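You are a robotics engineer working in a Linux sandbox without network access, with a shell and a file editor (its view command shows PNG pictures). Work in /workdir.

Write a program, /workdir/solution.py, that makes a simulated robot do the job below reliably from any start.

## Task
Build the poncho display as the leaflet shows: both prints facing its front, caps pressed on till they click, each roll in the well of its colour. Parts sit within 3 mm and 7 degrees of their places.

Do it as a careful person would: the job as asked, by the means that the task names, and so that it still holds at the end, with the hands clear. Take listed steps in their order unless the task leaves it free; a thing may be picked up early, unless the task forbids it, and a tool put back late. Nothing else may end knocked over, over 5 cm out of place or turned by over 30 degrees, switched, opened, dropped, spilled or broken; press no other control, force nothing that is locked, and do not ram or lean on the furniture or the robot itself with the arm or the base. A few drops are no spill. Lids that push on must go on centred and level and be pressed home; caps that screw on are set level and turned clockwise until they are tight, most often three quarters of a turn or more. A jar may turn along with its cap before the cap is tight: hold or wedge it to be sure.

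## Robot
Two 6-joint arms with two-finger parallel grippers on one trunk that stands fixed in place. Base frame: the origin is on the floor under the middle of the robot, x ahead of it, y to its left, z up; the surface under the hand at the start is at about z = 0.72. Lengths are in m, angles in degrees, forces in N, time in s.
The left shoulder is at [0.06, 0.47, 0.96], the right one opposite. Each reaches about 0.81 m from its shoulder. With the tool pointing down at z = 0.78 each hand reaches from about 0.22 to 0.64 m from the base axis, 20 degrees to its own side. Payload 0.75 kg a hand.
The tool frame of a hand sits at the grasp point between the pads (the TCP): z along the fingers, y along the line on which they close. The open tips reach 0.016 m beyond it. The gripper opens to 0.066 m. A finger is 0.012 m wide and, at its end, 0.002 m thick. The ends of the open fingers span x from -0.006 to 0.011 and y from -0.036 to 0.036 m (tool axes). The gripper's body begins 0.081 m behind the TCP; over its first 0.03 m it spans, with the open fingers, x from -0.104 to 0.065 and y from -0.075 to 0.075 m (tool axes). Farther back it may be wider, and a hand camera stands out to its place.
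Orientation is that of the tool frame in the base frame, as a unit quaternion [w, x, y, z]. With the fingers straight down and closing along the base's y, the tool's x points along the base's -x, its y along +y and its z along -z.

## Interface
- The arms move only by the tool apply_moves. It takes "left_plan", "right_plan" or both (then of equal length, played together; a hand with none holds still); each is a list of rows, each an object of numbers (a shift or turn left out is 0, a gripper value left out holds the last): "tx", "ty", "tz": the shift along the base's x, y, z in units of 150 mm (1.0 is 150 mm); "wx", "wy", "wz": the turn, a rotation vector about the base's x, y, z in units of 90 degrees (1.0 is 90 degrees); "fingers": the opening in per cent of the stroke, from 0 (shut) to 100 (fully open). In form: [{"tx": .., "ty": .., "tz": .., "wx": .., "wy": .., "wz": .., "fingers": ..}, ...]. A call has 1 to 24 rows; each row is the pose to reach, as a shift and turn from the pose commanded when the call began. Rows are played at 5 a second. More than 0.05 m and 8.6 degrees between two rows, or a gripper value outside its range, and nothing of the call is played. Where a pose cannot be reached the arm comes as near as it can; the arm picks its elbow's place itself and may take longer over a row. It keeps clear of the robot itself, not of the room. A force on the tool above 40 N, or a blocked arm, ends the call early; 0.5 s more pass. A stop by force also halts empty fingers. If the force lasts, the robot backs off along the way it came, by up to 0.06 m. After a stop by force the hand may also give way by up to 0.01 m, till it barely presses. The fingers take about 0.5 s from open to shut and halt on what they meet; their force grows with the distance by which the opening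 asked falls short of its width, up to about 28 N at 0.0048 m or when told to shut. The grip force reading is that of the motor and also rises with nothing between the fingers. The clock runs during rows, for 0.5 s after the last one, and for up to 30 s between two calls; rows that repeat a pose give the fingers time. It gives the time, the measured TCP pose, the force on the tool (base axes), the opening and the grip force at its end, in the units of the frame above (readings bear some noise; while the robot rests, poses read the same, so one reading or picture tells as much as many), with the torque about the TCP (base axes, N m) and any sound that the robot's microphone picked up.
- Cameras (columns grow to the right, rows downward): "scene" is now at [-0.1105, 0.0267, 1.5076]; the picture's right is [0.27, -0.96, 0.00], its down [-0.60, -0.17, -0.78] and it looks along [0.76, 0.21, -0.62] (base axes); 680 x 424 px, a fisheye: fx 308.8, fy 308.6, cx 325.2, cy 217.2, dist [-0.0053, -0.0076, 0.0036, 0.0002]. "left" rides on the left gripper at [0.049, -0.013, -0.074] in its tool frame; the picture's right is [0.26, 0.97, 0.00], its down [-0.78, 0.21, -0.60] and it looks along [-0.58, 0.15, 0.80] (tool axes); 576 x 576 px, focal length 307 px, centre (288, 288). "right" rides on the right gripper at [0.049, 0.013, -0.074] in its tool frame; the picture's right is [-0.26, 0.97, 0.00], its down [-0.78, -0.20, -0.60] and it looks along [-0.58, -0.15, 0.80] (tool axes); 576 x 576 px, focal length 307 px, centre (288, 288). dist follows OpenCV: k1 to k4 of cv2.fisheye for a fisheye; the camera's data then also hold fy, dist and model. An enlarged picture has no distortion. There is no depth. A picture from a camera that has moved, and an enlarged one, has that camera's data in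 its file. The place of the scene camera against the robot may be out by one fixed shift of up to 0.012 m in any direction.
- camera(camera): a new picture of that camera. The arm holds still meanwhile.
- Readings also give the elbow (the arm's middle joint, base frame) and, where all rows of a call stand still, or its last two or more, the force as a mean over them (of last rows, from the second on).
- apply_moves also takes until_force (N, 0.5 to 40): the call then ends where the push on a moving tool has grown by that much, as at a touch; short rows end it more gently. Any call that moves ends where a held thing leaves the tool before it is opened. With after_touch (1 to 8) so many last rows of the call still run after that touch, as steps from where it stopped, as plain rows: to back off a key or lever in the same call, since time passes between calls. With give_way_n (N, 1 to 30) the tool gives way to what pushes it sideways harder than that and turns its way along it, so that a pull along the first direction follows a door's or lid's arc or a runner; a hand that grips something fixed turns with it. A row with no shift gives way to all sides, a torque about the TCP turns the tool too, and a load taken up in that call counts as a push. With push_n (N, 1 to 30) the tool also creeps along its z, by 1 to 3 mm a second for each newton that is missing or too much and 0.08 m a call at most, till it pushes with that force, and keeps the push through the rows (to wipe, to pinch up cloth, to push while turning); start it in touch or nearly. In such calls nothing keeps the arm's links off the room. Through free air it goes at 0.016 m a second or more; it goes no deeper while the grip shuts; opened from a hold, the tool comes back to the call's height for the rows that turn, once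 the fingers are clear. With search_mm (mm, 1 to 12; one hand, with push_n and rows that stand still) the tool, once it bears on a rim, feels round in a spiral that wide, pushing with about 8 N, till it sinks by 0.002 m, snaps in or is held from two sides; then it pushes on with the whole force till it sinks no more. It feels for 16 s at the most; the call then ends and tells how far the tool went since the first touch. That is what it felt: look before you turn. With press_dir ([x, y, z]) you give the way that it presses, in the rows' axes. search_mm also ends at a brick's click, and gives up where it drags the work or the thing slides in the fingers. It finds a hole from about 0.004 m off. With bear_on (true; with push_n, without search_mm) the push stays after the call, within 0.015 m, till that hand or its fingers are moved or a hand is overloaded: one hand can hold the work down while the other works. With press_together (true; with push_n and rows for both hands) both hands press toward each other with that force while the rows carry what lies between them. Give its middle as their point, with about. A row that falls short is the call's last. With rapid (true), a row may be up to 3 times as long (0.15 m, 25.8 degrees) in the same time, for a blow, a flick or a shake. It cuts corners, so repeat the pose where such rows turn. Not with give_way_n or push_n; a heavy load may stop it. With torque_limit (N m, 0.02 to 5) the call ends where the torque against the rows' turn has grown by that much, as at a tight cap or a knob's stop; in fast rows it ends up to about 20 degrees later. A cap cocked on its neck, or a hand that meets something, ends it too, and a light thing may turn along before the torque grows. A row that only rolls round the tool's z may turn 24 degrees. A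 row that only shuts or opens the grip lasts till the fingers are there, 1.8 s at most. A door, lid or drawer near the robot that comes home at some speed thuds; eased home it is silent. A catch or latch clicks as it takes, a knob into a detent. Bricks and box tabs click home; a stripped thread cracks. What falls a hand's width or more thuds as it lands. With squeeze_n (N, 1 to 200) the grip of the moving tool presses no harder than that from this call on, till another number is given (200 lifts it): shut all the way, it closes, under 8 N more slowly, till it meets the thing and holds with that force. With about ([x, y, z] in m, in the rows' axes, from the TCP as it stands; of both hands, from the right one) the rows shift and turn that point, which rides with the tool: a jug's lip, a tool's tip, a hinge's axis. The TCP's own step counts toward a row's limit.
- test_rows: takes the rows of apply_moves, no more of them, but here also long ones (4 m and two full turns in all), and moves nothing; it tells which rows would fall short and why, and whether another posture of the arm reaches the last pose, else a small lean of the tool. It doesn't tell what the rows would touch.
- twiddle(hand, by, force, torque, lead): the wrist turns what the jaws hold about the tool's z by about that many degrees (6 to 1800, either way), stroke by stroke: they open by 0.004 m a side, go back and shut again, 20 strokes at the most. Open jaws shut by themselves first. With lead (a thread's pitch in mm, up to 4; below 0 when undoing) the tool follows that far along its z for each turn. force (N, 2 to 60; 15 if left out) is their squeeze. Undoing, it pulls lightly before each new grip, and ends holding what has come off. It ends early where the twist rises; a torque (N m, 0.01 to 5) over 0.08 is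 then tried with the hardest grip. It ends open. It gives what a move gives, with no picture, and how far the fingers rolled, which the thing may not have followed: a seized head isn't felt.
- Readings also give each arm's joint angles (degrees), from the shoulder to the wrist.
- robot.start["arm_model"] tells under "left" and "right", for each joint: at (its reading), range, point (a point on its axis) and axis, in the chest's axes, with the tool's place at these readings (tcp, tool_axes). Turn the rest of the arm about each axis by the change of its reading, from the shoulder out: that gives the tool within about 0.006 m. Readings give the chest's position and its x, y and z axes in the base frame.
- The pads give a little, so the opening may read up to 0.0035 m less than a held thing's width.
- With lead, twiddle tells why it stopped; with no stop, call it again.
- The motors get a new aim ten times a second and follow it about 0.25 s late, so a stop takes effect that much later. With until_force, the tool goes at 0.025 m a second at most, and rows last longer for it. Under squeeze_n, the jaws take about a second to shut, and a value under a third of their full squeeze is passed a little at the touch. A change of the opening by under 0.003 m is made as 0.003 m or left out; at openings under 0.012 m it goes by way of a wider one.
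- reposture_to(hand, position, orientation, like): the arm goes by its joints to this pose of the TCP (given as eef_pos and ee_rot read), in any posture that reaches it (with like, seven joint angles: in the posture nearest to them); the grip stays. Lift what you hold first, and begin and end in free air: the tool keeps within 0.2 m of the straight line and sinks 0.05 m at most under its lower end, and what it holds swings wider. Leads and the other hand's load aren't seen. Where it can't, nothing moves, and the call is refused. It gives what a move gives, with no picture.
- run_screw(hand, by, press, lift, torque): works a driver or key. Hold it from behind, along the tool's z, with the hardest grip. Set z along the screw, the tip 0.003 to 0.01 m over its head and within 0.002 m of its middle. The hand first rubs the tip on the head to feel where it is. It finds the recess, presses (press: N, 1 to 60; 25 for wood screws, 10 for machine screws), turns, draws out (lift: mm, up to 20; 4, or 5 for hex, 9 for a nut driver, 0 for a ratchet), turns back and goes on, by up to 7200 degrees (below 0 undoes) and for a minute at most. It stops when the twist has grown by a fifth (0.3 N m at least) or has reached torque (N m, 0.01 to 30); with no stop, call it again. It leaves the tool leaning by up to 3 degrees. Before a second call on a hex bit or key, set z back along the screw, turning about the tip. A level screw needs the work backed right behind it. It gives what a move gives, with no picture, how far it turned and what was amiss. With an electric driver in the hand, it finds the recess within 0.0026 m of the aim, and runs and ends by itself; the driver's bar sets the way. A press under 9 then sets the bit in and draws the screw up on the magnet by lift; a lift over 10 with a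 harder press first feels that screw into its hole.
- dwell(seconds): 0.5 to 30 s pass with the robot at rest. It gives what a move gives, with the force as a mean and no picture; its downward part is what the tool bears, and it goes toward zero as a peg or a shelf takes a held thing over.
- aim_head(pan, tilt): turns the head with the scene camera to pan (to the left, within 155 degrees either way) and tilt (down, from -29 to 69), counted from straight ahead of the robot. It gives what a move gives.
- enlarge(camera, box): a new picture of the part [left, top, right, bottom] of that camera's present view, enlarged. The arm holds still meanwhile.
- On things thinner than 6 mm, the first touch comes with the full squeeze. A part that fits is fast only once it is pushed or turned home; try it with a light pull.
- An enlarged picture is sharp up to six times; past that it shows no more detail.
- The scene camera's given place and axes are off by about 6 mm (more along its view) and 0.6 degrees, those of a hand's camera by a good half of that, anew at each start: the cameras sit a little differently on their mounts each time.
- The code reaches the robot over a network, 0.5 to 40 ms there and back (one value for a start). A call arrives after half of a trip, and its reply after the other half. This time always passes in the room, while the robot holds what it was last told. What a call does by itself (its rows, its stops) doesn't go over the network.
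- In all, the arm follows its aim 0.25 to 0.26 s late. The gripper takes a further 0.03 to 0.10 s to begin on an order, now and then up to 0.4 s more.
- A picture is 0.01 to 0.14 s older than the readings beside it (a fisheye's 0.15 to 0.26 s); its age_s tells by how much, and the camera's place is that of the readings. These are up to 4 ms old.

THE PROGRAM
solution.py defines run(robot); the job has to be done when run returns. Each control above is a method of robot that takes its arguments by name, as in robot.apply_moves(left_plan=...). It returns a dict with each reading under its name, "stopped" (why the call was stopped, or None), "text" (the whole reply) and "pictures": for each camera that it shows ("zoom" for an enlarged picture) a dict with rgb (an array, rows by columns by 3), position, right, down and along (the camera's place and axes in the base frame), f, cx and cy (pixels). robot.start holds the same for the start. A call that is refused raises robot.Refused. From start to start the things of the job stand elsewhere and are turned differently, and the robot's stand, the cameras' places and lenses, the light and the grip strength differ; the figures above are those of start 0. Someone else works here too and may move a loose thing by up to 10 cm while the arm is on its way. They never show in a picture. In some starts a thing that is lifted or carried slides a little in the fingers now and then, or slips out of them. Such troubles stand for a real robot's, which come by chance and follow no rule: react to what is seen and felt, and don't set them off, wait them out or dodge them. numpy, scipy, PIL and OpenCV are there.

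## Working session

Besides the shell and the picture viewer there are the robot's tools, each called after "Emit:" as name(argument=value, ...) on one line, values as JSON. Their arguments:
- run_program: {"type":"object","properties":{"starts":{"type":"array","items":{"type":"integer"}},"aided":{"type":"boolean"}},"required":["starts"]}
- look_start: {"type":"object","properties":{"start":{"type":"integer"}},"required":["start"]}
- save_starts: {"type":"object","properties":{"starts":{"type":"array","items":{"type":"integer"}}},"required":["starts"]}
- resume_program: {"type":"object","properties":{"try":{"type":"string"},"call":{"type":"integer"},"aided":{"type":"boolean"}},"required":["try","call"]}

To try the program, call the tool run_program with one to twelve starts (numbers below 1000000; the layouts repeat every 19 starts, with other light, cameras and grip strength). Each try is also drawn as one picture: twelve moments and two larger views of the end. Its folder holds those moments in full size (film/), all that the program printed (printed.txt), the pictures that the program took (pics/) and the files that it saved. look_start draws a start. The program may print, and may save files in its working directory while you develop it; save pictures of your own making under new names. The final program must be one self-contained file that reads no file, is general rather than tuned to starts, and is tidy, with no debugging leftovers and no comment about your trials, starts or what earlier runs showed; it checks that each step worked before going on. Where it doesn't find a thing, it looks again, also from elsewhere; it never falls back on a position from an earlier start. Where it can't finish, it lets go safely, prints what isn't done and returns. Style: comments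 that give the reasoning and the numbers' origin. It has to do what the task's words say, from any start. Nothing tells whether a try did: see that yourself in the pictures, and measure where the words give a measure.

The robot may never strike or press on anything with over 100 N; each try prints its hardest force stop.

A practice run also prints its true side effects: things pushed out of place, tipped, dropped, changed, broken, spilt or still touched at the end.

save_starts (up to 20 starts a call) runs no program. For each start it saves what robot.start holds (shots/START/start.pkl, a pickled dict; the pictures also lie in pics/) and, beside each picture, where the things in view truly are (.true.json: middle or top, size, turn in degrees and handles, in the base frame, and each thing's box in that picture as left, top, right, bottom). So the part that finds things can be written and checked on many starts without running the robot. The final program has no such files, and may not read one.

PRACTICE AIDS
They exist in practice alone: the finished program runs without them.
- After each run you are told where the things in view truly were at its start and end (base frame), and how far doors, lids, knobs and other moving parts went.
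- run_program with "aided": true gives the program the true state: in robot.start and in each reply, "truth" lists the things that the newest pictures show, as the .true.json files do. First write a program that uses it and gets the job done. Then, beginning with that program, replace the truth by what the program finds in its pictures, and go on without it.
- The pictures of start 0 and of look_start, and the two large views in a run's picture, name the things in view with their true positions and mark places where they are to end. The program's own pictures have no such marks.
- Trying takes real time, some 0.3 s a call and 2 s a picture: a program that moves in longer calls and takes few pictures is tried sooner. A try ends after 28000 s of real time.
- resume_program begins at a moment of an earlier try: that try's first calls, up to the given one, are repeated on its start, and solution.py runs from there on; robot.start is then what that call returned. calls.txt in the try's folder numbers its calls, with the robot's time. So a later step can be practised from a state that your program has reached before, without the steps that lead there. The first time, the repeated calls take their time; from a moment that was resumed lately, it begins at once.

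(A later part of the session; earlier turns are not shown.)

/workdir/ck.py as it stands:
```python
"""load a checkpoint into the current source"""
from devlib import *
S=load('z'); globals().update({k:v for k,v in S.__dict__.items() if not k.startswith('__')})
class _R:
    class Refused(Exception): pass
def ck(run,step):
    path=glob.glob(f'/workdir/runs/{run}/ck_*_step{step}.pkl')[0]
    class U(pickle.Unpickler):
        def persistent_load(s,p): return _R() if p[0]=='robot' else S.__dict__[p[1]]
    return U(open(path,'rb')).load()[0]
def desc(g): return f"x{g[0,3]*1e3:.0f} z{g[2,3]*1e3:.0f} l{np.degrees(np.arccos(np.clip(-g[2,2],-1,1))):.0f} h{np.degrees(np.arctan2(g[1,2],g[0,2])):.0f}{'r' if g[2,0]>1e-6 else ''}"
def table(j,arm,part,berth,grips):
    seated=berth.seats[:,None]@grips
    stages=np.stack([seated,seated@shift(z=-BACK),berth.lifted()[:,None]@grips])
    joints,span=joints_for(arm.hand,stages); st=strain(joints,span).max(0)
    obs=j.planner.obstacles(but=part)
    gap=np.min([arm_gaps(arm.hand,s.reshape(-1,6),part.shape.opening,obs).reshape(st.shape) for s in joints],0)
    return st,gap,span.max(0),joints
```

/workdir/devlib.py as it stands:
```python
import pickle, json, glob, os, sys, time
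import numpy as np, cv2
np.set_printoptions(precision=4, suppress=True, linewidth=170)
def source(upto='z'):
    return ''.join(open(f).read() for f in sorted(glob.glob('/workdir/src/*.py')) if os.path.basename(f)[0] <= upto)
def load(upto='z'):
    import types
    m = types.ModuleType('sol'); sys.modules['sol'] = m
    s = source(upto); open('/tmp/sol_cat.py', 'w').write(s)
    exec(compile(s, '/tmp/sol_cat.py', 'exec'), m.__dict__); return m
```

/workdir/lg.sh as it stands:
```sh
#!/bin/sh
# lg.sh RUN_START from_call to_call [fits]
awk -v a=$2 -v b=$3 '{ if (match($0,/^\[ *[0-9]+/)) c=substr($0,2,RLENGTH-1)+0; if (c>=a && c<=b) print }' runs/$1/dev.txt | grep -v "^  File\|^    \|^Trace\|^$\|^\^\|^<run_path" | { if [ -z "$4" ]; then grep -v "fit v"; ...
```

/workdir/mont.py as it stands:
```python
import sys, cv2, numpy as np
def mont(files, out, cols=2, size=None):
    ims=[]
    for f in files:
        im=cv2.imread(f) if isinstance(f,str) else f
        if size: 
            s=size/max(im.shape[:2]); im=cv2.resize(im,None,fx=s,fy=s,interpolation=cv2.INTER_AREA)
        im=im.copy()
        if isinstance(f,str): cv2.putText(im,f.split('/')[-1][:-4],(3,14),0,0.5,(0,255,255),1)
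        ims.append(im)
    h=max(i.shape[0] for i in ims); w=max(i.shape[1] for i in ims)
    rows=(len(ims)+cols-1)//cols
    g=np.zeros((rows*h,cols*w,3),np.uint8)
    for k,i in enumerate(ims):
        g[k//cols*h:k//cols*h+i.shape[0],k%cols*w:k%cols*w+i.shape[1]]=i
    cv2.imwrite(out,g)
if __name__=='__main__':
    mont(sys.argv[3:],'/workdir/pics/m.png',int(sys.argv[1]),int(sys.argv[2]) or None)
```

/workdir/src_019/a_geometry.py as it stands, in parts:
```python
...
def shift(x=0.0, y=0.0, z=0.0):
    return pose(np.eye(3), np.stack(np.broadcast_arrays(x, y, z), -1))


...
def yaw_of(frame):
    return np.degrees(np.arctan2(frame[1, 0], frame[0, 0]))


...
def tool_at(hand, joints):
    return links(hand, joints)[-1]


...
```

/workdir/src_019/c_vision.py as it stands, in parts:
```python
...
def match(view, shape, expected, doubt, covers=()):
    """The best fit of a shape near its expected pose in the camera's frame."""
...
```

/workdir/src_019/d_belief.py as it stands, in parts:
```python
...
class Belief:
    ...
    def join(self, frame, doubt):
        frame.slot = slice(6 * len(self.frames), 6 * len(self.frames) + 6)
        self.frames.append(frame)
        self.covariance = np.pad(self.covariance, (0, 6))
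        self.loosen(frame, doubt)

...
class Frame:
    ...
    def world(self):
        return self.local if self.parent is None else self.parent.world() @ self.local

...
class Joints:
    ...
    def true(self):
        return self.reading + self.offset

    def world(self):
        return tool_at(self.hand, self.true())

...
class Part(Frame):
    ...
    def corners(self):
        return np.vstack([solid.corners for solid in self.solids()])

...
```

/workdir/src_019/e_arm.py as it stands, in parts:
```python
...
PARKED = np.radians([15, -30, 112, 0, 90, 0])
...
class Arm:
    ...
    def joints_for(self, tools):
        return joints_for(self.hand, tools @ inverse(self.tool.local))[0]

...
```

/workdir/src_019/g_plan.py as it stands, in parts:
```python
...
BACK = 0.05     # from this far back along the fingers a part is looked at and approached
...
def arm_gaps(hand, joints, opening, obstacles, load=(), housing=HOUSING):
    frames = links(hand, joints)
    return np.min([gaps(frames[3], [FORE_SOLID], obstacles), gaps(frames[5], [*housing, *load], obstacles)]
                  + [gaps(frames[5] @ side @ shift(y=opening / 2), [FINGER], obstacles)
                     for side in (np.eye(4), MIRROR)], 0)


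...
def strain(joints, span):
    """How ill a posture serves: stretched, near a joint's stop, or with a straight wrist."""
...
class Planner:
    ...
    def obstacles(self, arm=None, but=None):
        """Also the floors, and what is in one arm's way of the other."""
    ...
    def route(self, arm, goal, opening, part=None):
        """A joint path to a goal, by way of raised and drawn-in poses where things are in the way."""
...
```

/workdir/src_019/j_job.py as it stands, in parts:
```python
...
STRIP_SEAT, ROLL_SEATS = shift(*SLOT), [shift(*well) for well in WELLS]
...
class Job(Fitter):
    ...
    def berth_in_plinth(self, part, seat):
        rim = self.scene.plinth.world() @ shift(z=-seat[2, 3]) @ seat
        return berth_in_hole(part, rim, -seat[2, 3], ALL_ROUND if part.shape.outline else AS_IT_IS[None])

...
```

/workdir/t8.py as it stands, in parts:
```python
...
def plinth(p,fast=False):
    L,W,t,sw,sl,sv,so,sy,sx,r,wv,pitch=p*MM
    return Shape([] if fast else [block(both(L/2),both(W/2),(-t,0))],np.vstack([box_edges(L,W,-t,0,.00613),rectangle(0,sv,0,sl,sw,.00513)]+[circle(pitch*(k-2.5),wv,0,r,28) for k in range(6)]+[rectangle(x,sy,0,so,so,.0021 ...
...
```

```bash
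cd /workdir && sed -n 905,935p runs/019_start71/dev.txt | cut -c1-220; cat > /tmp/r1.py <<'E'
import sys; sys.path.insert(0,'/workdir')
from ck import *
j=ck(sys.argv[1],10); sc=j.scene; s=j.planner
part=sc.strip
print('plinth',sc.plinth.world()[:3,3],yaw_of(sc.plinth.world()))
leg=s.leg(part,j.berth_in_plinth(part,STRIP_SEAT)); arm=leg.arm; print(leg.cost,arm.hand,desc(leg.grip),leg.berth.kind)
planned=part.world()@leg.grip; goal=arm.joints_for(planned@shift(z=-BACK)); opening=part.shape.opening
for a in sc.arms: a.joints.reading=PARKED.copy()
hand=arm.hand; ends=np.array([arm.joints.true(),goal]); obs=s.obstacles(arm)
print('ends',np.degrees(ends).round(0),tool_at(hand,ends)[:,:3,3].round(3),opening)
print('room',arm_gaps(hand,ends,opening,obs))
for k,o in enumerate(obs):
    g=arm_gaps(hand,ends,opening,[o])
    if g.min()<.029: print(k,o[0].corners.mean(0).round(3),np.ptp(o[0].corners,axis=0).round(3),g.round(4))
T=tool_at(hand,goal); print(T.round(2))
for d in (0,.02,.04,.06,.08,.1,.14):
  for v,n in (((0,0,1),'up'),(-T[:3,2],'back')):
    q,span=joints_for(hand,shift(*(d*np.array(v)))@T); print(n,d,np.degrees(q).round(0),strain(q,span).round(1),arm_gaps(hand,q[None],opening,obs).round(4))
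print(s.route(arm,goal,opening))
E
python3 /tmp/r1.py 019_start71 2>&1 | tail -40
```

```text
[369   594s]    r push [ 0.  0. -3.] err [0.3 0.1 0. ] w=18.4 F=[-12.2, -11.6, 0.0]
[370   595s]    r push [ 0.  0. -6.] err [ 0.6 -0.9 -0.5] w=18.7 F=[3.3, 2.6, 11.8]
[371   597s]    r push [ 0.  0. -9.] err [-1.2 -2.3 -0.9] w=19.0 F=[11.5, 11.7, 10.5]
[372   598s]    text: apply_moves ['heard: snap'] None
[372   598s]    r push [  0.   0. -12.] err [ 0.4 -0.8 -3.3] w=20.1 F=[0.7, 1.2, 18.7]
[373   599s]    r push [  0.   0. -15.] err [-1.6 -3.4 -3.1] w=20.1 F=[9.0, 8.2, 16.4]
[374   601s]    r push [ 0.  0. -0.] err [-0.5 -1.5 -9.8] w=28.9 F=[-2.5, -2.4, -3.3]
[375   603s]    r move 2.2s to [0.476, -0.096, 0.98] err [-0.6  0.3 -0.2] dq [ 0.07  0.17 -0.29 -0.02  0.34  0.16] w=53.7 F=[3.8, 2.0, -6.4]
[375   603s] CHECKPOINT step10 cpu 99
[375   603s] STEP 11 fit_strip []
[376   603s] SITS strip False [   0.2  197.   -28.7   -0.    -1.3 -179.2] 0.0s cpu
[376   603s] LEG strip cost 21.0 left shift [x-53 z33 lean33 head-0 rolled] -> [x80 z33 lean44 head180] 0.2s cpu
[377   607s]    r move 4.5s to [0.279, -0.411, 1.094] err [ 0.  -0.4  0.2] dq [-0.04  0.09 -0.12 -0.08  0.19 -0.42] w=53.7 F=[7.1, 2.7, 4.7]
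[377   607s] TROUBLE into_plinth
    chosen = self.bring(part, self.berth_in_plinth(part, seat))
  File "solution.py", line 1904, in bring
    if not self.take(leg.arm, part, leg.grip):
           ~~~~~~~~~^^^^^^^^^^^^^^^^^^^^^^^^^
  File "solution.py", line 1803, in take
    self.travel(arm, arm.joints_for(planned @ shift(z=-BACK)), shape.opening)
    ~~~~~~~~~~~^^^^^^^^^^^^^^^^^^^^^^^^^^^^^^^^^^^^^^^^^^^^^^^^^^^^^^^^^^^^^^
  File "solution.py", line 1678, in travel
    path = self.planner.route(arm, joints, arm.width if opening is None else opening, self.held_by(arm))
  File "solution.py", line 1623, in route
    raise Trouble(f'the {hand} arm has no free way')
<run_path>.Trouble: the left arm has no free way

[378   607s] SITS strip False [   0.2  197.   -28.7   -0.    -1.3 -179.2] 0.0s cpu
[378   607s] LEG strip cost 21.0 left shift [x-53 z33 lean33 head-0 rolled] -> [x80 z33 lean44 head180] 0.2s cpu
[378   607s] TROUBLE into_plinth
    chosen = self.bring(part, self.berth_in_plinth(part, seat))
plinth [0.5294 0.0461 0.7692] 88.86537833133804
21.017988401424844 left x-53 z33 l33 h-0r shift
ends [[ 15. -30. 112.   1.  90.   1.]
 [ 35.  29. 108.  53.  34.  82.]] [[0.278 0.408 1.094]
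 [0.39  0.13  0.804]] 0.026
room [0.03  0.006]
5 [0.479 0.047 0.837] [0.01  0.272 0.136] [0.03   0.0143]
6 [0.406 0.289 0.79 ] [0.038 0.038 0.095] [0.03   0.0068]
12 [0.39  0.049 0.749] [0.007 0.2   0.04 ] [0.03   0.0182]
13 [0.482 0.187 0.828] [0.023 0.023 0.158] [0.03  0.006]
14 [0.482 0.189 0.912] [0.008 0.008 0.009] [0.03   0.0139]
17 [0.482 0.189 0.913] [0.031 0.031 0.012] [0.03   0.0077]
18 [0.482 0.189 0.93 ] [0.022 0.022 0.022] [0.03   0.0144]
[[-0.01 -1.    0.01  0.39]
 [-0.84  0.01 -0.54  0.13]
 [ 0.54 -0.01 -0.84  0.8 ]
 [ 0.    0.    0.    1.  ]]
up 0 [ 35.  29. 108.  53.  34.  82.] 0.0 [0.006]
back 0 [ 35.  29. 108.  53.  34.  82.] 0.0 [0.006]
up 0.02 [ 35.  27. 108.  50.  35.  86.] 0.0 [0.0022]
back 0.02 [ 34.  26. 109.  51.  35.  83.] 0.0 [0.0024]
up 0.04 [ 35.  24. 107.  47.  37.  90.] 0.0 [0.0019]
back 0.04 [ 33.  23. 111.  49.  37.  85.] 0.0 [0.0024]
up 0.06 [ 35.  22. 106.  44.  40.  93.] 0.0 [0.0023]
back 0.06 [ 31.  20. 111.  47.  39.  86.] 0.0 [0.0074]
up 0.08 [ 35.  19. 105.  41.  42.  97.] 0.0 [0.0143]
back 0.08 [ 30.  17. 112.  45.  42.  87.] 0.0 [0.0174]
up 0.1 [ 35.  17. 104.  39.  45. 100.] 0.0 [0.0173]
back 0.1 [ 28.  15. 112.  43.  44.  89.] 0.0 [0.03]
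up 0.14 [ 35.  14. 101.  35.  50. 105.] 0.0 [0.03]
back 0.14 [ 25.   9. 112.  40.  50.  91.] 0.0 [0.03]
Traceback (most recent call last):
  File "/tmp/r1.py", line 19, in <module>
    print(s.route(arm,goal,opening))
          ~~~~~~~^^^^^^^^^^^^^^^^^^
  File "/tmp/sol_cat.py", line 1623, in route
    raise Trouble(f'the {hand} arm has no free way')
sol.Trouble: the left arm has no free way
```

```bash
cd /workdir && grep -n "STEP\|TROUBLE\|FIND\|LOSE\|Trouble:" runs/019_start80/dev.txt | cut -c1-200 | head -80; cat runs/019_start80/printed.txt | head -30
```

```text
1:[  0     0s] STEP 1 survey []
7:[  6     4s] FIND board at [0.5, -0.045, 0.729] yaw 91 tilt 0 1.9s cpu
13:[  8     4s] FIND plinth at [0.551, -0.044, 0.769] yaw -89 tilt 0 5.8s cpu
17:[  9     4s] FIND sign at [0.51, -0.265, 0.729] yaw -180 tilt 0 4.6s cpu
21:[ 10     4s] FIND red roll at [0.4, 0.195, 0.729] yaw 0 tilt 0 0.4s cpu
25:[ 11     4s] FIND orange roll at [0.579, 0.196, 0.729] yaw 0 tilt 0 0.5s cpu
29:[ 12     4s] FIND yellow roll at [0.49, 0.195, 0.729] yaw 0 tilt 0 0.4s cpu
33:[ 13     4s] FIND green roll at [0.399, 0.284, 0.729] yaw 0 tilt 0 0.4s cpu
37:[ 14     4s] FIND blue roll at [0.578, 0.285, 0.729] yaw -0 tilt 0 0.5s cpu
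41:[ 15     4s] FIND purple roll at [0.488, 0.284, 0.729] yaw -0 tilt 0 0.5s cpu
45:[ 16     4s] FIND strip at [0.387, -0.047, 0.729] yaw -89 tilt 0 1.4s cpu
56:[ 17     4s] FIND post at [0.501, -0.347, 0.729] yaw -180 tilt 0 2.0s cpu
69:[ 20     4s] FIND post not found 3.3s cpu
75:[ 21     4s] FIND cap at [0.406, -0.403, 0.729] yaw -0 tilt 0 0.6s cpu
81:[ 22     4s] FIND cap at [0.406, -0.333, 0.729] yaw -0 tilt 0 0.6s cpu
92:[ 24     4s] FIND post at [0.586, -0.346, 0.729] yaw 180 tilt 0 2.7s cpu
94:[ 24     4s] STEP 2 read_wells []
99:[ 26     4s] STEP 3 calibrate ['left']
119:[ 41    55s] STEP 4 calibrate ['right']
139:[ 55    77s] STEP 5 place_plinth []
220:[123   155s] STEP 6 fit_post [0]
466:[176   289s] LOSE post at [0.537, 0.15, 0.749] yaw -94 tilt 0 0.0s cpu
467:[176   289s] TROUBLE inth(self.nearest(self.scene.posts, (self.scene.plinth.world() @ seat)[:3, 3]), seat)
477:<run_path>.Trouble: the post is not where it should be
497:[186   297s] FIND post not found 1.9s cpu
510:[189   297s] FIND post not found 5.5s cpu
523:[192   297s] FIND post not found 6.5s cpu
536:[195   297s] FIND post not found 3.0s cpu
549:[198   297s] FIND post not found 4.1s cpu
697:[260   434s] TROUBLE (tuck.hover + above) for above in (0.005, 0)], free=False)
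707:<run_path>.Trouble: the left wrist cannot follow a straight move
727:[270   445s] FIND post not found 2.5s cpu
742:[271   445s] FIND post at [0.516, 0.162, 0.784] yaw 115 tilt 103 3.9s cpu
758:[279   463s] LOSE post at [0.249, 0.0, 0.741] yaw -46 tilt 90 0.0s cpu
759:[279   463s] TROUBLE Traceback (most recent call last):
774:<run_path>.Trouble: the post is not where it should be
784:[288   473s] FIND post not found 0.6s cpu
793:[291   473s] FIND post not found 5.8s cpu
794:[291   473s] FIND post not found 0.1s cpu
795:[291   473s] FIND post not found 0.1s cpu
808:[294   473s] FIND post not found 3.6s cpu
811:[294   473s] TROUBLE Traceback (most recent call last):
822:<run_path>.Trouble: no hand can bring the post to its place
834:[300   473s] FIND post not found 1.2s cpu
847:[303   473s] FIND post not found 8.1s cpu
848:[303   473s] FIND post not found 0.1s cpu
849:[303   473s] FIND post not found 0.1s cpu
862:[306   473s] FIND post not found 3.6s cpu
865:[306   473s] TROUBLE Traceback (most recent call last):
876:<run_path>.Trouble: no hand can bring the post to its place
888:[312   473s] FIND post not found 1.3s cpu
901:[315   473s] FIND post not found 7.4s cpu
902:[315   473s] FIND post not found 0.1s cpu
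903:[315   473s] FIND post not found 0.1s cpu
916:[318   473s] FIND post not found 3.5s cpu
919:[318   473s] TROUBLE Traceback (most recent call last):
930:<run_path>.Trouble: no hand can bring the post to its place
933:[318   473s] STEP 7 withdraw []
944:[324   473s] FIND post not found 1.2s cpu
957:[327   473s] FIND post not found 8.4s cpu
958:[327   473s] FIND post not found 0.1s cpu
959:[327   473s] FIND post not found 0.1s cpu
972:[330   473s] FIND post not found 4.4s cpu
974:[330   473s] STEP 8 fit_post [1]
985:[336   473s] FIND post not found 1.2s cpu
998:[339   473s] FIND post not found 7.8s cpu
999:[339   473s] FIND post not found 0.1s cpu
1000:[339   473s] FIND post not found 0.1s cpu
1013:[342   473s] FIND post not found 3.6s cpu
1016:[342   473s] TROUBLE Traceback (most recent call last):
1027:<run_path>.Trouble: no hand can bring the post to its place
1035:[348   473s] FIND post not found 0.6s cpu
1049:[351   473s] FIND post not found 7.5s cpu
1050:[351   473s] FIND post not found 0.1s cpu
1051:[351   473s] FIND post not found 0.1s cpu
1064:[354   473s] FIND post not found 3.5s cpu
1067:[354   473s] TROUBLE Traceback (most recent call last):
1078:<run_path>.Trouble: no hand can bring the post to its place
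1090:[360   473s] FIND post not found 1.4s cpu
1103:[363   473s] FIND post not found 7.4s cpu
fit_post: the post is not where it should be
fit_post: the left wrist cannot follow a straight move
fit_post: the post is not where it should be
fit_post: no hand can bring the post to its place
fit_post: no hand can bring the post to its place
fit_post: no hand can bring the post to its place
fit_post: no hand can bring the post to its place
fit_post: no hand can bring the post to its place
fit_post: no hand can bring the post to its place
fit_post: no hand can bring the post to its place
fit_post: no hand can bring the post to its place
fit_post: no hand can bring the post to its place
fit_post: no hand can bring the post to its place
fit_post: no hand can bring the post to its place
fit_post: no hand can bring the post to its place
fit_post: no hand can bring the post to its place
fit_post: no hand can bring the post to its place
fit_post: no hand can bring the post to its place
fit_post: no hand can bring the post to its place
fit_post: no hand can bring the post to its place
fit_post: no hand can bring the post to its place
fit_post: no hand can bring the post to its place
fit_post: no hand can bring the post to its place
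fit_post: no hand can bring the post to its place
Not in place: sign, red roll, orange roll, yellow roll, green roll, blue roll, purple roll, strip, post, post, cap, cap
```

View /workdir/runs/019_start80/film.png

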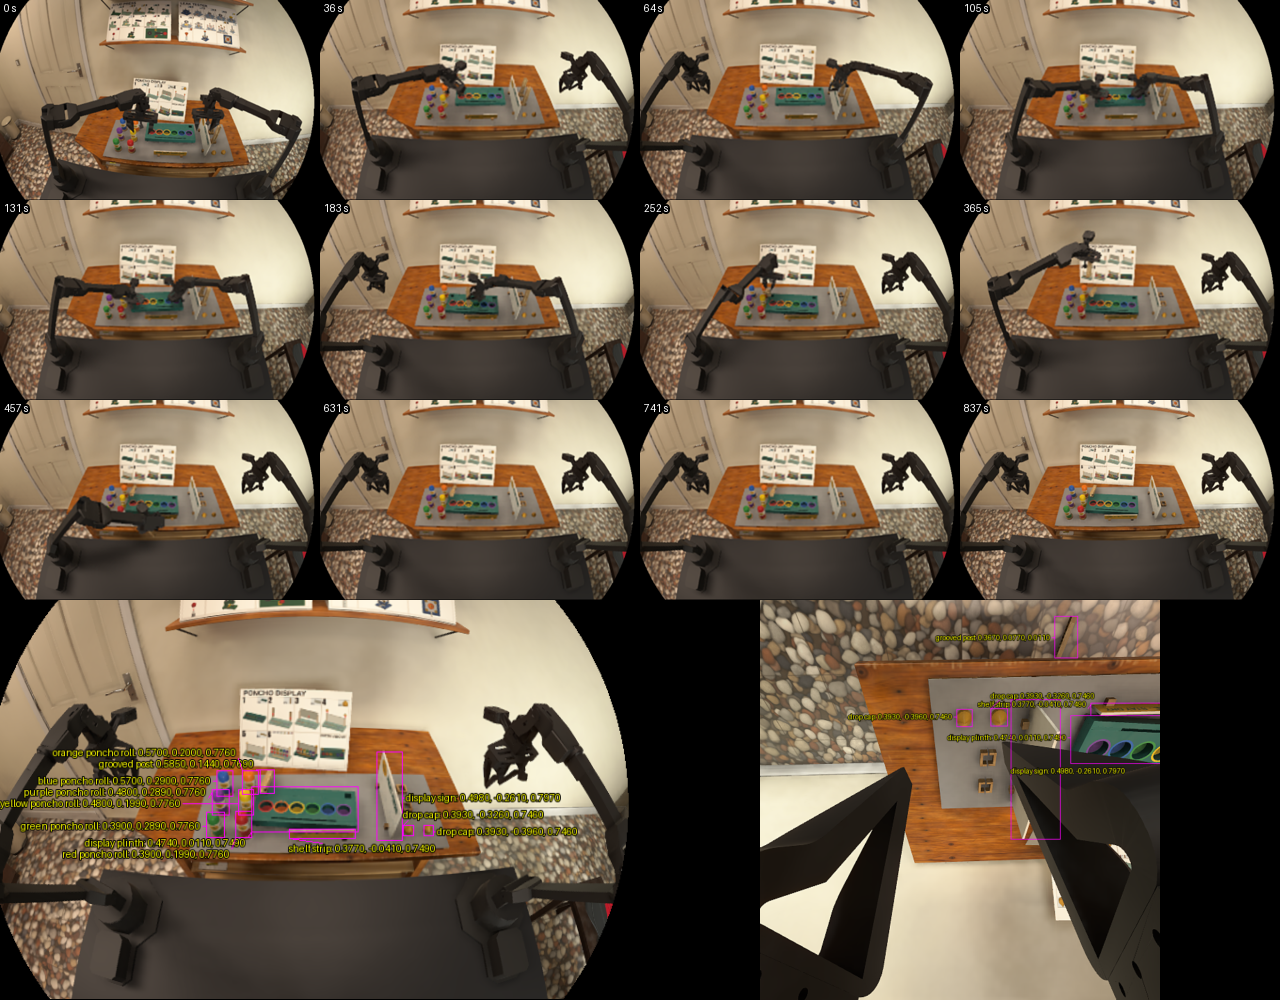

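```bash
cd /workdir && ./lg.sh 019_start80 123 176 | cut -c1-150
```

```text
[123 155s] CONFIRM plinth 83
[123 155s] LEG strip cost 7.4 left home [x-53 z33 lean11 head-0 rolled]
[123 155s] BURDEN [0.477,0.014] -94 1.1
[123 155s] CHECKPOINT step5 cpu 38
[123 155s] STEP 6 fit_post [0]
[124 155s] SITS post False [485. 76.7 -20.9 -0.1 -0.2 -86.1]
[124 155s] LEG post cost 4.7 right rest [x-0 z90 lean49 head-90] -> [x0 z90 lean25 head90]
[125 160s] l move 5.4s to [0.279,0.411,1.094] err [-0.5 -0.4 -0.4] w=0.0 F=[6.0,-1.9,3.1]
[127 167s] r move 6.9s to [0.582,-0.375,0.852] err [-0.6 0.2 0.1] w=46.1 F=[-11.2,-0.1,4.4]
[129 167s] CONFIRM post 94
[129 167s] CONFIRM post 93
[130 170s] r move 3.1s to [0.578,-0.336,0.82] err [-0.3 -0.3 0.1] w=46.1 F=[1.0,-0.7,3.8]
[131 171s] GRIP right 0 -> 20.9
[132 173s] r move 1.9s to [0.577,-0.336,0.849] err [-1. -0.5 -1.1] w=20.9 F=[0.5,0.9,-6.9]
[134 173s] CONFIRM post 82 grip [x0 z89 lean49 head-90] [66.5 -1. 58.9]
[135 180s] r move 6.6s to [0.466,0.039,0.873] err [-0.7 -0.6 -2. ] w=20.9 F=[-1.5,-1.8,3.6]
[137 180s] CONFIRM post 60 grip [x0 z89 lean49 head-90] [66.4 -1. 59.4]
[137 180s] CONFIRM plinth 112
[138 183s] r move 2.9s to [0.466,0.039,0.835] err [0.5 0. 2.6] w=20.9 F=[1.1,-1.0,5.6]
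[139 184s] GRIP right 46 -> 45.9
[140 186s] r move 2.1s to [0.464,0.002,0.871] err [-0.2 0.3 0. ] w=45.9 F=[13.6,12.2,-6.0]
[142 186s] CONFIRM post 96
[142 186s] CONFIRM post 93
[142 186s] LEG post cost 0.3 left home [x-0 z90 lean25 head90]
[143 192s] r move 5.8s to [0.279,-0.411,1.094] err [-0.5 -0.2 0. ] w=45.9 F=[7.6,2.3,4.5]
[144 197s] l move 4.9s to [0.468,0.062,0.884] err [-0.2 0.6 -0.1] w=45.8 F=[-10.0,9.1,1.6]
[146 197s] CONFIRM post 92
[146 197s] CONFIRM post 92
[147 200s] l move 3.0s to [0.466,0.041,0.839] err [-0.2 -1. 1. ] w=45.8 F=[-11.9,10.3,2.5]
[148 202s] GRIP left 0 -> 21.1
[149 204s] l move 2.4s to [0.466,0.039,0.87] err [-0.8 0.1 0.4] w=20.9 F=[0.5,0.5,-6.5]
[151 204s] CONFIRM post 34 grip [x0 z99 lean16 head87] [38.7 0.2 92.1]
[152 210s] l move 5.8s to [0.548,0.15,0.882] err [-0.3 1.9 -1.4] w=20.9 F=[1.6,-1.0,4.5]
[153 213s] l move 2.7s to [0.532,0.137,0.878] err [-0.8 0.7 -0.9] w=20.9 F=[1.7,-1.2,4.3]
[155 213s] CONFIRM post -12 grip [x0 z99 lean16 head87] [38.7 0.2 92.1]
[155 213s] CONFIRM post 3 grip [x0 z101 lean26 head-89 rolled] [-45.8 2.2 90.5]
[155 213s] CONFIRM plinth 79
[156 229s] l move 16.1s to [0.531,0.138,0.885] err [-0.7 -0.6 -1. ] w=20.9 F=[2.8,-3.3,-7.1]
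[158 236s] l move 7.3s to [0.493,0.156,0.872] err [0.8 -1.4 4.9] w=20.9 F=[1.0,-0.3,7.3]
[160 236s] CONFIRM post -28 grip [x0 z101 lean26 head-89 rolled] [-45.9 2.1 90.3]
[160 236s] CONFIRM post 6 grip [x-0 z91 lean18 head86] [25.8 1.4 87.5]
[160 236s] CONFIRM plinth 70
[161 252s] l move 15.7s to [0.493,0.155,0.885] err [-1.5 0.2 -4.6] w=20.9 F=[-9.6,6.1,-2.5]
[163 259s] l move 6.9s to [0.52,0.139,0.869] err [-0.5 0.7 -1. ] w=20.9 F=[0.7,-0.7,4.4]
[165 259s] CONFIRM post -0 grip [x-0 z92 lean18 head85] [25.8 1.7 88.1]
[165 259s] CONFIRM post 1 grip [x0 z92 lean24 head87] [34.3 1.5 85. ]
[165 259s] CONFIRM plinth 55
[166 273s] l move 14.2s to [0.52,0.139,0.875] err [-1.2 -0.4 -2.2] w=20.9 F=[1.4,-2.2,-8.3]
[168 282s] HEIGHT_OVER post -8.0 rel [1.8 -0.8 -8. 0. -0.1 0.2]
[169 283s] l move 1.2s to [0.533,0.151,0.85] err [-1.3 0.3 -2.3] w=20.9 F=[-3.9,2.5,1.9]
[169 283s] HEIGHT_OVER post -4.3 rel [-0.2 -1.6 -4.3 -0.2 0. -0.1]
[169 283s] HEIGHT_OVER post -4.3 rel [-0.2 -1.6 -4.3 -0.2 0. -0.1]
[169 283s] HEIGHT_OVER post -4.3 rel [-0.2 -1.6 -4.3 -0.2 0. -0.1]
[170 284s] l move 1.5s to [0.533,0.151,0.838] err [-0.8 1.1 -1.2] w=20.9 F=[-0.3,-0.1,3.4]
[170 284s] HEIGHT_OVER post -3.2 rel [-1.4 -1. -3.2 -0.1 0.2 0.1]
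[170 284s] HEIGHT_OVER post -3.2 rel [-1.4 -1. -3.2 -0.1 0.2 0.1]
[170 284s] HEIGHT_OVER post -3.2 rel [-1.4 -1. -3.2 -0.1 0.2 0.1]
[172 284s] CONFIRM post 2 grip [x-0 z92 lean24 head88] [34.7 1. 84.8]
[172 284s] CONFIRM plinth 52
[172 284s] HEIGHT_OVER post -23.2 rel [-1.3 -1.2 -23.3 -0.2 0. -0.2]
[172 284s] HEIGHT_OVER post -23.2 rel [-1.3 -1.2 -23.3 -0.2 0. -0.2]
[173 286s] GRIP left 46 -> 45.9
[174 289s] l move 2.1s to [0.512,0.155,0.882] err [-1.1 -0.3 -0.8] w=45.9 F=[9.6,-8.0,-5.0]
[176 289s] CONFIRM plinth 56
[176 289s] CONFIRM post -21
[176 289s] LOSE post at [0.537,0.15,0.749] yaw -94 tilt 0
[176 289s] TROUBLE inth(self.nearest(self.scene.posts,(self.scene.plinth.world() @ seat)[:3,3]),seat)
```

```bash
cd /workdir && ./lg.sh 019_start80 144 158 f | cut -c1-150; cat rep.py | head -50
```

```text
[144 197s] l move 4.9s to [0.468,0.062,0.884] err [-0.2 0.6 -0.1] w=45.8 F=[-10.0,9.1,1.6]
[146 197s] fit v59 s post n=179 share=0.88 d=[0.1 0. 0. 0. -0. 0. ] 0.1s
[146 197s] fit v58 l post n=84 share=0.78 d=[0.5 0.4 0. -0.1 0.1 -0. ] 0.1s
[146 197s] CONFIRM post 92
[146 197s] fit v59 s post n=179 share=0.88 d=[0.1 0. 0. 0. -0.1 0. ] 0.1s
[146 197s] fit v58 l post n=84 share=0.79 d=[-0.1 0. -0.1 -0. 0.1 -0. ] 0.0s
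[146 197s] fit v59 s post n=128 share=0.66 d=[0.1 -0.1 0.2 0.1 -0. 0. ] 0.1s
[146 197s] fit v58 l post n=78 share=0.59 d=[-0.1 0.1 0. 0. -0.1 -0. ] 0.0s
[146 197s] fit v59 s post n=117 share=0.69 d=[-0.1 -0.1 0.1 -0. -0. 0.1] 0.1s
[146 197s] fit v58 l post n=78 share=0.56 d=[0.1 0.2 0. -0. -0. -0. ] 0.0s
[146 197s] fit v59 s post n=127 share=0.67 d=[-0.1 0.1 0.1 -0. 0. 0.1] 0.1s
[146 197s] fit v58 l post n=136 share=0.45 d=[0.3 -0. -0.1 0. -0. 0. ] 0.0s
[146 197s] CONFIRM post 92
[147 200s] l move 3.0s to [0.466,0.041,0.839] err [-0.2 -1. 1. ] w=45.8 F=[-11.9,10.3,2.5]
[148 202s] GRIP left 0 -> 21.1
[149 204s] l move 2.4s to [0.466,0.039,0.87] err [-0.8 0.1 0.4] w=20.9 F=[0.5,0.5,-6.5]
[151 204s] fit v61 s post n=75 share=0.91 d=[3.4 6.8 -6.3 10. -1.5 1.7] 0.3s
[151 204s] fit v60 l post n=106 share=0.53 d=[-3.7 -1.6 -2.4 -0.6 1.7 -0.1] 0.1s
[151 204s] fit v61 s post n=75 share=0.94 d=[1. 6.9 -11.6 9.7 -0.6 1.7] 0.2s
[151 204s] fit v60 l post n=106 share=0.53 d=[-1.3 -0.7 2.8 -0.3 0.7 -0.3] 0.1s
[151 204s] CONFIRM post 34 grip [x0 z99 lean16 head87] [38.7 0.2 92.1]
[152 210s] l move 5.8s to [0.548,0.15,0.882] err [-0.3 1.9 -1.4] w=20.9 F=[1.6,-1.0,4.5]
[153 213s] l move 2.7s to [0.532,0.137,0.878] err [-0.8 0.7 -0.9] w=20.9 F=[1.7,-1.2,4.3]
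[155 213s] fit v62 l post n=120 share=0.29 d=[-0. -2.2 -1.2 -0.9 0. 0.3] 0.2s
[155 213s] fit v63 s post n=18 share=0.43 d=[5.8 3.9 -0.3 1.6 -1.3 0.4] 0.2s
[155 213s] fit v62 l post n=106 share=0.39 d=[0.5 -6.2 -0.8 -3.9 -0.3 0.3] 0.3s
[155 213s] fit v63 s post n=16 share=0.33 d=[-4.6 -18.5 14. -9.1 1.3 -0.1] 0.1s
[155 213s] CONFIRM post -12 grip [x0 z99 lean16 head87] [38.7 0.2 92.1]
[155 213s] fit v62 l post n=96 share=0.31 d=[-4.4 -11. 20.4 -9.6 1.9 -0.8] 0.4s
[155 213s] fit v63 s post n=0 share=0.00 d=[0. 0. 0. 0. 0. 0.] 0.0s
[155 213s] fit v62 l post n=64 share=0.21 d=[0.1 -19.5 6.2 -1.9 -0.4 -0.3] 0.9s
[155 213s] fit v63 s post n=22 share=0.47 d=[-1. -25.1 3.2 -9.7 1.4 0. ] 0.1s
[155 213s] fit v62 l post n=72 share=0.26 d=[-0.2 5. -4.4 -0.8 0.1 -0.3] 1.0s
[155 213s] fit v63 s post n=6 share=0.00 d=[0. 0. 0. 0. 0. 0.] 0.1s
[155 213s] fit v62 l post n=103 share=0.30 d=[-1.9 -14.2 -11.8 -11.8 0.9 -0.2] 0.4s
[155 213s] fit v63 s post n=71 share=0.29 d=[-2.3 -52.8 24.9 -21.3 1. 0.5] 0.1s
[155 213s] fit v62 l post n=110 share=0.25 d=[0.2 2.1 -11.3 -5.3 0.1 -0.1] 0.4s
[155 213s] fit v63 s post n=33 share=0.52 d=[-0.1 12. 3.6 1.3 -0.7 -0. ] 0.1s
[155 213s] fit v62 l post n=94 share=0.45 d=[-1. 3. -1.6 -5.2 0.7 0. ] 0.6s
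[155 213s] fit v63 s post n=0 share=0.00 d=[0. 0. 0. 0. 0. 0.] 0.0s
[155 213s] fit v62 l post n=104 share=0.53 d=[-1.6 17.1 -2.2 1.7 0.7 -0.4] 0.5s
[155 213s] fit v63 s post n=0 share=0.00 d=[0. 0. 0. 0. 0. 0.] 0.0s
[155 213s] fit v62 l post n=124 share=0.34 d=[-0.1 -3.6 -0.1 0.4 0.1 0.3] 0.3s
[155 213s] fit v63 s post n=0 share=0.00 d=[0. 0. 0. 0. 0. 0.] 0.0s
[155 213s] fit v62 l post n=106 share=0.39 d=[0.5 -6.2 -0.8 -3.9 -0.3 0.3] 0.3s
[155 213s] fit v63 s post n=16 share=0.33 d=[-4.6 -18.5 14. -9.1 1.3 -0.1] 0.0s
[155 213s] fit v62 l post n=69 share=0.34 d=[2.2 20.7 10.6 11.2 -1.7 0.5] 1.3s
[155 213s] fit v63 s post n=30 share=0.30 d=[2.4 48.3 -12.8 21.7 -0.9 0.2] 0.1s
[155 213s] fit v62 l post n=68 share=0.31 d=[1.7 19.7 8.3 12.1 -1. 0.1] 1.0s
[155 213s] fit v63 s post n=27 share=0.17 d=[-0.7 -10.9 8.2 -8.4 0.7 -0.1] 0.1s
[155 213s] fit v62 l post n=48 share=0.36 d=[0.2 -28. 2.6 -19.8 0.1 0.1] 0.9s
[155 213s] fit v63 s post n=40 share=0.33 d=[0. 10.1 -15.7 -0.1 1.4 0.1] 0.1s
[155 213s] fit v62 l post n=47 share=0.36 d=[0.6 -14.6 1.1 -11.7 -0.2 -0.2] 0.6s
[155 213s] fit v63 s post n=33 share=0.14 d=[3.3 25.8 -2.6 9.7 -0.8 0.3] 0.1s
[155 213s] fit v62 l post n=72 share=0.41 d=[1.2 -7.8 10.8 -12.1 -0.4 -0.5] 0.3s
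[155 213s] fit v63 s post n=12 share=0.39 d=[-0.4 -19.8 5.7 -9.1 0.2 -0.1] 0.1s
[155 213s] fit v62 l post n=68 share=0.33 d=[2.2 14.2 5.6 9.1 -1.7 -0.4] 0.4s
[155 213s] fit v63 s post n=0 share=0.00 d=[0. 0. 0. 0. 0. 0.] 0.0s
[155 213s] fit v62 l post n=69 share=0.36 d=[1.2 9.7 0.9 -5. -0.5 -0.3] 1.2s
[155 213s] fit v63 s post n=0 share=0.00 d=[0. 0. 0. 0. 0. 0.] 0.0s
[155 213s] fit v62 l post n=55 share=0.31 d=[-0.3 -15.3 10.3 -5.9 0.4 0.2] 1.2s
[155 213s] fit v63 s post n=0 share=0.00 d=[0. 0. 0. 0. 0. 0.] 0.0s
[155 213s] fit v62 l post n=52 share=0.30 d=[0.4 11. 0.3 10.8 -0.1 0.4] 0.5s
[155 213s] fit v63 s post n=0 share=0.00 d=[0. 0. 0. 0. 0. 0.] 0.0s
[155 213s] CONFIRM post 3 grip [x0 z101 lean26 head-89 rolled] [-45.8 2.2 90.5]
[155 213s] fit v63 s plinth n=313 share=0.94 d=[-0.2 0.1 -0. -0.1 -0. 0. ] 0.0s
[155 213s] fit v62 l plinth n=80 share=0.97 d=[-0.4 -0.2 -0. -0. -0. 0.1] 0.0s
[155 213s] CONFIRM plinth 79
[156 229s] l move 16.1s to [0.531,0.138,0.885] err [-0.7 -0.6 -1. ] w=20.9 F=[2.8,-3.3,-7.1]
[158 236s] l move 7.3s to [0.493,0.156,0.872] err [0.8 -1.4 4.9] w=20.9 F=[1.0,-0.3,7.3]
from devlib import *
from mont import mont
S=load('f'); globals().update({k:v for k,v in S.__dict__.items() if not k.startswith('__')})
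class Eye:
    def __init__(s,T): s.T=T
    def world(s): return s.T
def read(run):
    f=open(glob.glob(f'/workdir/runs/{run}*/dev.pkl')[0],'rb'); V={}; F=[]; M=[]
    while True:
        try: e=pickle.load(f)
        except Exception: break
        if e[0]=='view': V[e[1]]=e
        elif e[0]=='fit': F.append(e)
        else: M.append(e)
    return V,F,M
def mkview(e):
    rgb=cv2.imdecode(np.frombuffer(e[4],np.uint8),1)[...,::-1]
    return View(dict(rgb=np.ascontiguousarray(rgb),f=e[5],cx=e[6][0]+.5,cy=e[6][1]+.5),Eye(e[7]))
def covers_of(f): return [(Solid(c.astype(float),p.astype(float)),g) for c,p,g in f[9]]
def overlay(V,F,no,size=500,crop=False,name=None):
    v=mkview(V[no]); k=size/v.size[0]; box=(0,0,v.size[0])
    fs=[f for f in F if f[1]==no and len(f[8]) and (name is None or name in f[2])]
    if crop and fs:
        p=v.trace(fs[-1][6],fs[-1][8].astype(float))[0]; r=np.ptp(p,axis=0).max()*.6+8; c=(p.min(0)+p.max(0))/2; box=(c[0]-r,c[1]-r,2*r); k=size/box[2]
    A=np.array([[k,0,(.5-box[0])*k-.5],[0,k,(.5-box[1])*k-.5]])
    src=v.rgb if k>=1 else cv2.GaussianBlur(v.rgb,(0,0),.4/k)
    im=cv2.warpAffine(src,A,(size,size),flags=cv2.INTER_LINEAR)
    for f in fs:
        p,n,_=v.trace(f[6],f[8].astype(float)); miss,ok=v.edge_near(p,n,2); ok&=np.abs(miss)<1.3
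        for (x,y),o in zip(p@A[:,:2].T+A[:,2],ok): cv2.circle(im,(int(x*16),int(y*16)),14,(0,255,255) if o else (255,0,255),-1,cv2.LINE_AA,4)
    cv2.putText(im,f"v{no} "+' '.join(f"{f[2][:4]}{f[7]:.2f}" for f in fs),(3,14),0,.45,(255,255,0),1)
    return np.ascontiguousarray(im[...,::-1])
if __name__=='__main__':
    # rep.py run cols size v1 v2c run2:v3 ...
    run=sys.argv[1]; V,F,M=read(run); out=[]
    for a in sys.argv[4:]:
        if ':' in a: run,a=a.split(':'); V,F,M=read(run)
        out.append(overlay(V,F,int(a.rstrip('cn')),int(sys.argv[3]),a.endswith('c'),'none' if a.endswith('n') else None))
    mont(out,'/workdir/pics/m.png',int(sys.argv[2]))
```

```bash
cd /workdir && python3 rep.py 019_start80 3 480 58 60 61 62n 63n 66n
```

```text
(no output)
```

View /workdir/pics/m.png

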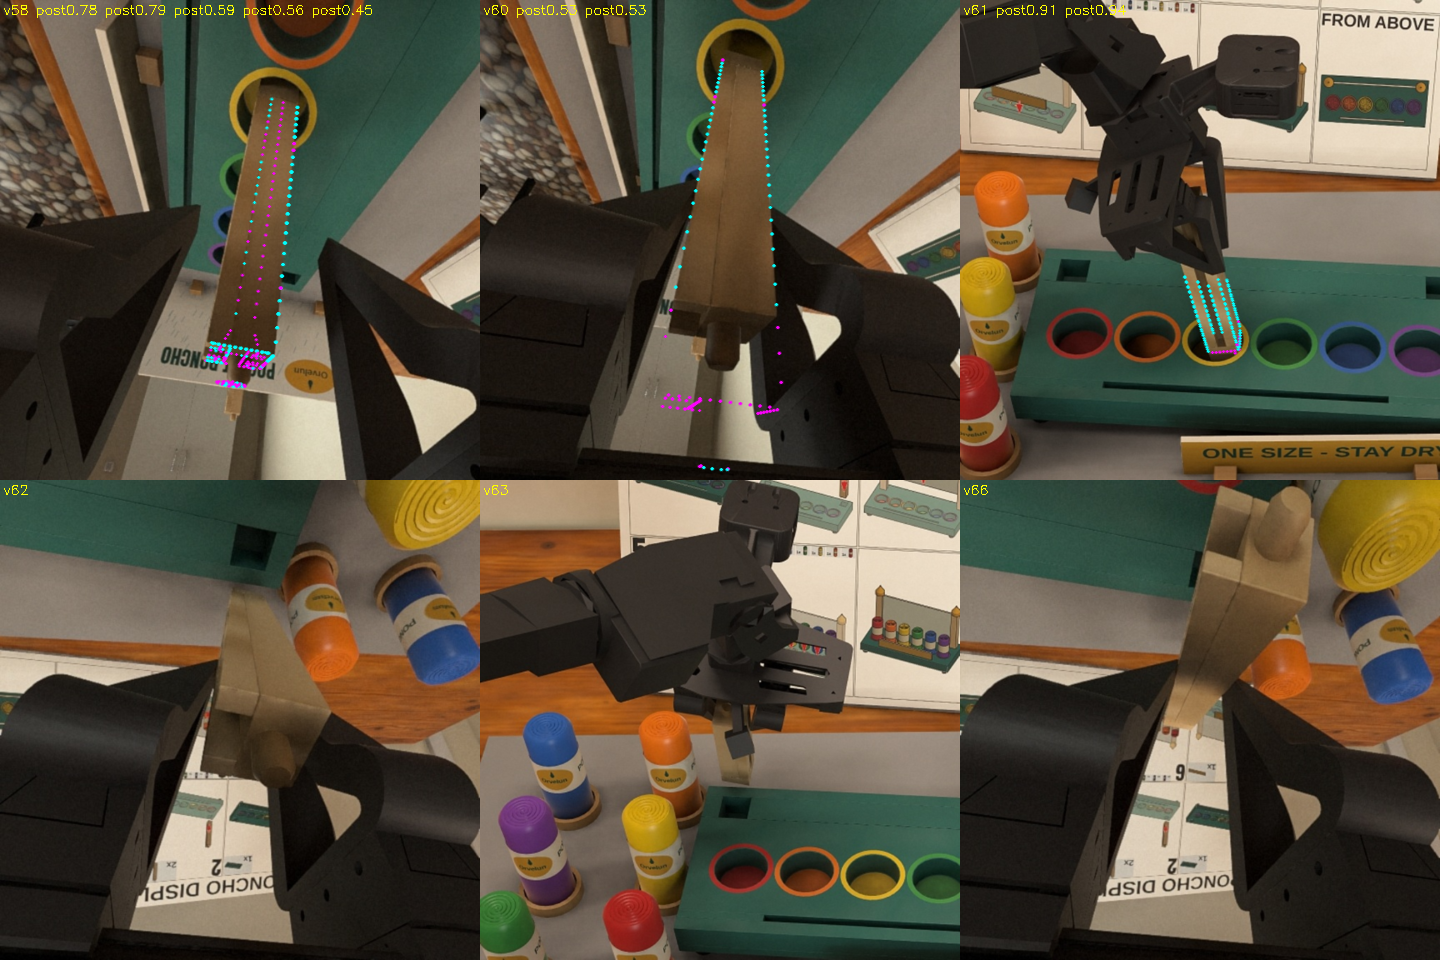

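```bash
cd /workdir && ls runs | tr '\n' ' ' | cut -c1-1500; cat > /tmp/sl.py <<'E'
import re,glob,sys,numpy as np
for f in sorted(glob.glob('/workdir/runs/01[5-9]_*/dev.txt'))+sorted(glob.glob('/workdir/runs/02*/dev.txt')):
    last=None; out=[]; n=0
    for l in open(f):
        m=re.match(r'\[ *(\d+).*LEG (.*?) cost \S+ \w+ \w+ \[x(\S+) z(\S+) lean(\S+) head\S+?( rolled)?\]',l)
        if m and (last is None or last[0]!=m[2] or last[-1]=='free'): plan=(m[2],float(m[3]),float(m[4]),float(m[5]))
        if re.search(r'GRIP \w+ 0 ->',l): last=('new',); 
        if re.search(r'GRIP \w+ [1-9]\d* ->',l): last=None
        m=re.match(r'\[ *(\d+).*CONFIRM (.*?) (-?\d+) grip \[x(\S+) z(\S+) lean(\S+) head',l)
        if m:
            n+=1; cur=(m[2],float(m[4]),float(m[5]),float(m[6])); ref=plan if last is None or last==('new',) else last
            d=np.subtract(cur[1:],ref[1:])
            if (ref[0]==cur[0] and (np.abs(d[:2]).max()>4 or abs(d[2])>4)) or int(m[3])<8: out.append(f"{m[1]}:{cur[0][:6]}({m[3]}){'*' if ref is plan else ''}{d.astype(int).tolist()}".replace(' ',''))
            last=cur
    print(f.split('/')[3],n,' '.join(out)[:330])
E
python3 /tmp/sl.py
```

```text
002_start1 003_start1 004_start5 005_start10 006_start13 006_start5 006_start9 007_start13 008_start13 009_start13 010_start12 010_start14 010_start18 010_start5 011_start18 011_start5 011_start7 012_start13 012_start5 012_start9 013_start1 013_start13 013_start18 013_start2 013_start5 014_start19 014_start22 014_start23 014_start24 014_start26 014_start33 014_start35 014_start37 015_start38 015_start40 015_start41 015_start42 015_start44 015_start45 015_start46 015_start49 015_start50 015_start52 015_start55 015_start56 018_start55 018_start57 018_start59 018_start60 018_start61 018_start63 018_start64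 018_start65 018_start68 018_start71 018_start74 018_start75 019_start55 019_start61 019_start71 019_start76 019_start77 019_start79 019_start80 019_start87 019_start88 019_start90 019_start92 019_start94 
015_start38 47 180:sign(127)*[-45,0,22] 291:strip(104)*[-52,0,44] 347:yellow(33)[-2,3,-6]
015_start40 48 161:sign(154)[-2,6,2] 173:sign(57)[-9,0,0] 274:strip(109)*[-26,0,45] 307:yellow(67)*[0,16,1]
015_start41 45 181:sign(51)[-9,1,0] 277:strip(112)*[-82,7,30] 325:orange(83)*[1,15,0]
015_start42 17 
015_start44 45 296:strip(112)*[-26,0,44] 469:bluer(49)[1,5,0]
015_start45 44 351:purple(66)*[0,11,0] 375:bluer(71)*[0,19,0]
015_start46 20 170:post(17)*[-1,-9,-1] 186:post(0)[0,0,0] 201:post(18)*[-1,-7,-2] 212:post(7)[0,0,1] 231:post(18)[0,-8,1] 241:post(17)[0,1,12] 251:post(42)[0,-2,9]
015_start49 47 195:sign(49)[-9,0,0] 294:strip(106)*[-79,3,33]
015_start50 45 
015_start52 53 210:sign(181)*[-90,0,44] 364:strip(93)*[106,-2,44] 374:strip(93)*[107,-1,44] 388:strip(0)[0,-1,0]
015_start55 0 
015_start56 44 
018_start55 45 178:post(0)[0,0,0] 309:strip(104)*[-56,5,43] 319:strip(102)*[-54,-1,33]
018_start57 49 182:sign(139)*[-45,0,22] 293:strip(117)*[-53,0,44] 398:yellow(57)[-1,5,-1]
018_start59 46 157:post(0)[0,0,0] 163:post(0)[0,0,0] 289:strip(106)*[-25,0,45]
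018_start60 50 162:post(0)[0,0,0] 187:sign(155)*[-22,0,33] 329:strip(114)*[-45,-3,32] 338:strip(90)[-8,1,0]
018_start61 41 241:post(0)[0,0,0] 285:post(0)[0,0,0]
018_start63 44 317:strip(104)*[-24,0,44]
018_start64 45 166:post(0)[0,0,0]
018_start65 44 
018_start68 49 318:strip(110)*[-53,-1,44]
018_start71 70 147:post(75)[0,7,-1] 223:sign(172)*[-22,0,22] 254:cap(22)[1,5,3] 351:strip(127)*[54,1,12] 441:strip(124)*[53,0,11]
018_start74 49 159:post(0)[0,0,0] 306:strip(104)*[-52,0,33]
018_start75 44 175:post(0)[0,0,0] 181:post(0)[0,0,0] 207:post(0)[0,0,0]
019_start55 49 159:post(0)[0,0,0] 294:strip(105)*[-53,1,33]
019_start61 49 
019_start71 30 179:post(21)[1,5,-1] 202:post(16)[0,4,10] 207:post(18)[-1,-18,13] 236:post(0)*[0,0,0] 240:post(0)[0,0,0] 246:post(0)[0,0,0] 271:sign(191)*[-89,0,44]
019_start76 49 162:post(0)[0,0,0] 186:sign(128)*[-44,0,22] 299:strip(101)*[-52,1,44]
019_start77 49 
019_start79 48 179:sign(154)[-3,6,4] 186:sign(177)*[-22,-1,33] 323:strip(122)*[-52,1,33]
019_start80 21 151:post(34)*[0,9,-9] 155:post(-12)[0,0,0] 155:post(3)[0,2,10] 160:post(-28)[0,0,0] 160:post(6)[0,-10,-8] 165:post(-0)[0,1,0] 165:post(1)[0,0,6] 172:post(2)[0,0,0] 234:post(21)[1,-5,13] 238:post(24)[0,-4,10] 242:post(19)[0,-2,9] 249:post(7)[0,0,1] 255:post(4)[-1,-4,12] 259:post(53)[0,-3,24] 274:post(9)*[0,-18,66]
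019_start87 50 148:post(42)*[0,-5,0] 326:strip(45)*[-26,0,45]
019_start88 52 174:post(26)*[0,20,-10] 185:post(5)[-1,-2,3] 205:post(-7)[0,0,0] 205:post(11)[0,9,46] 216:post(13)*[0,14,50]
019_start90 22 198:sign(133)*[-1,8,5] 209:sign(185)*[-89,1,55]
019_start92 43 150:post(0)[0,0,0] 156:post(0)[0,0,0]
019_start94 48 175:post(2)*[0,20,-10] 228:post(0)[0,0,0] 424:purple(71)[0,5,0]
```

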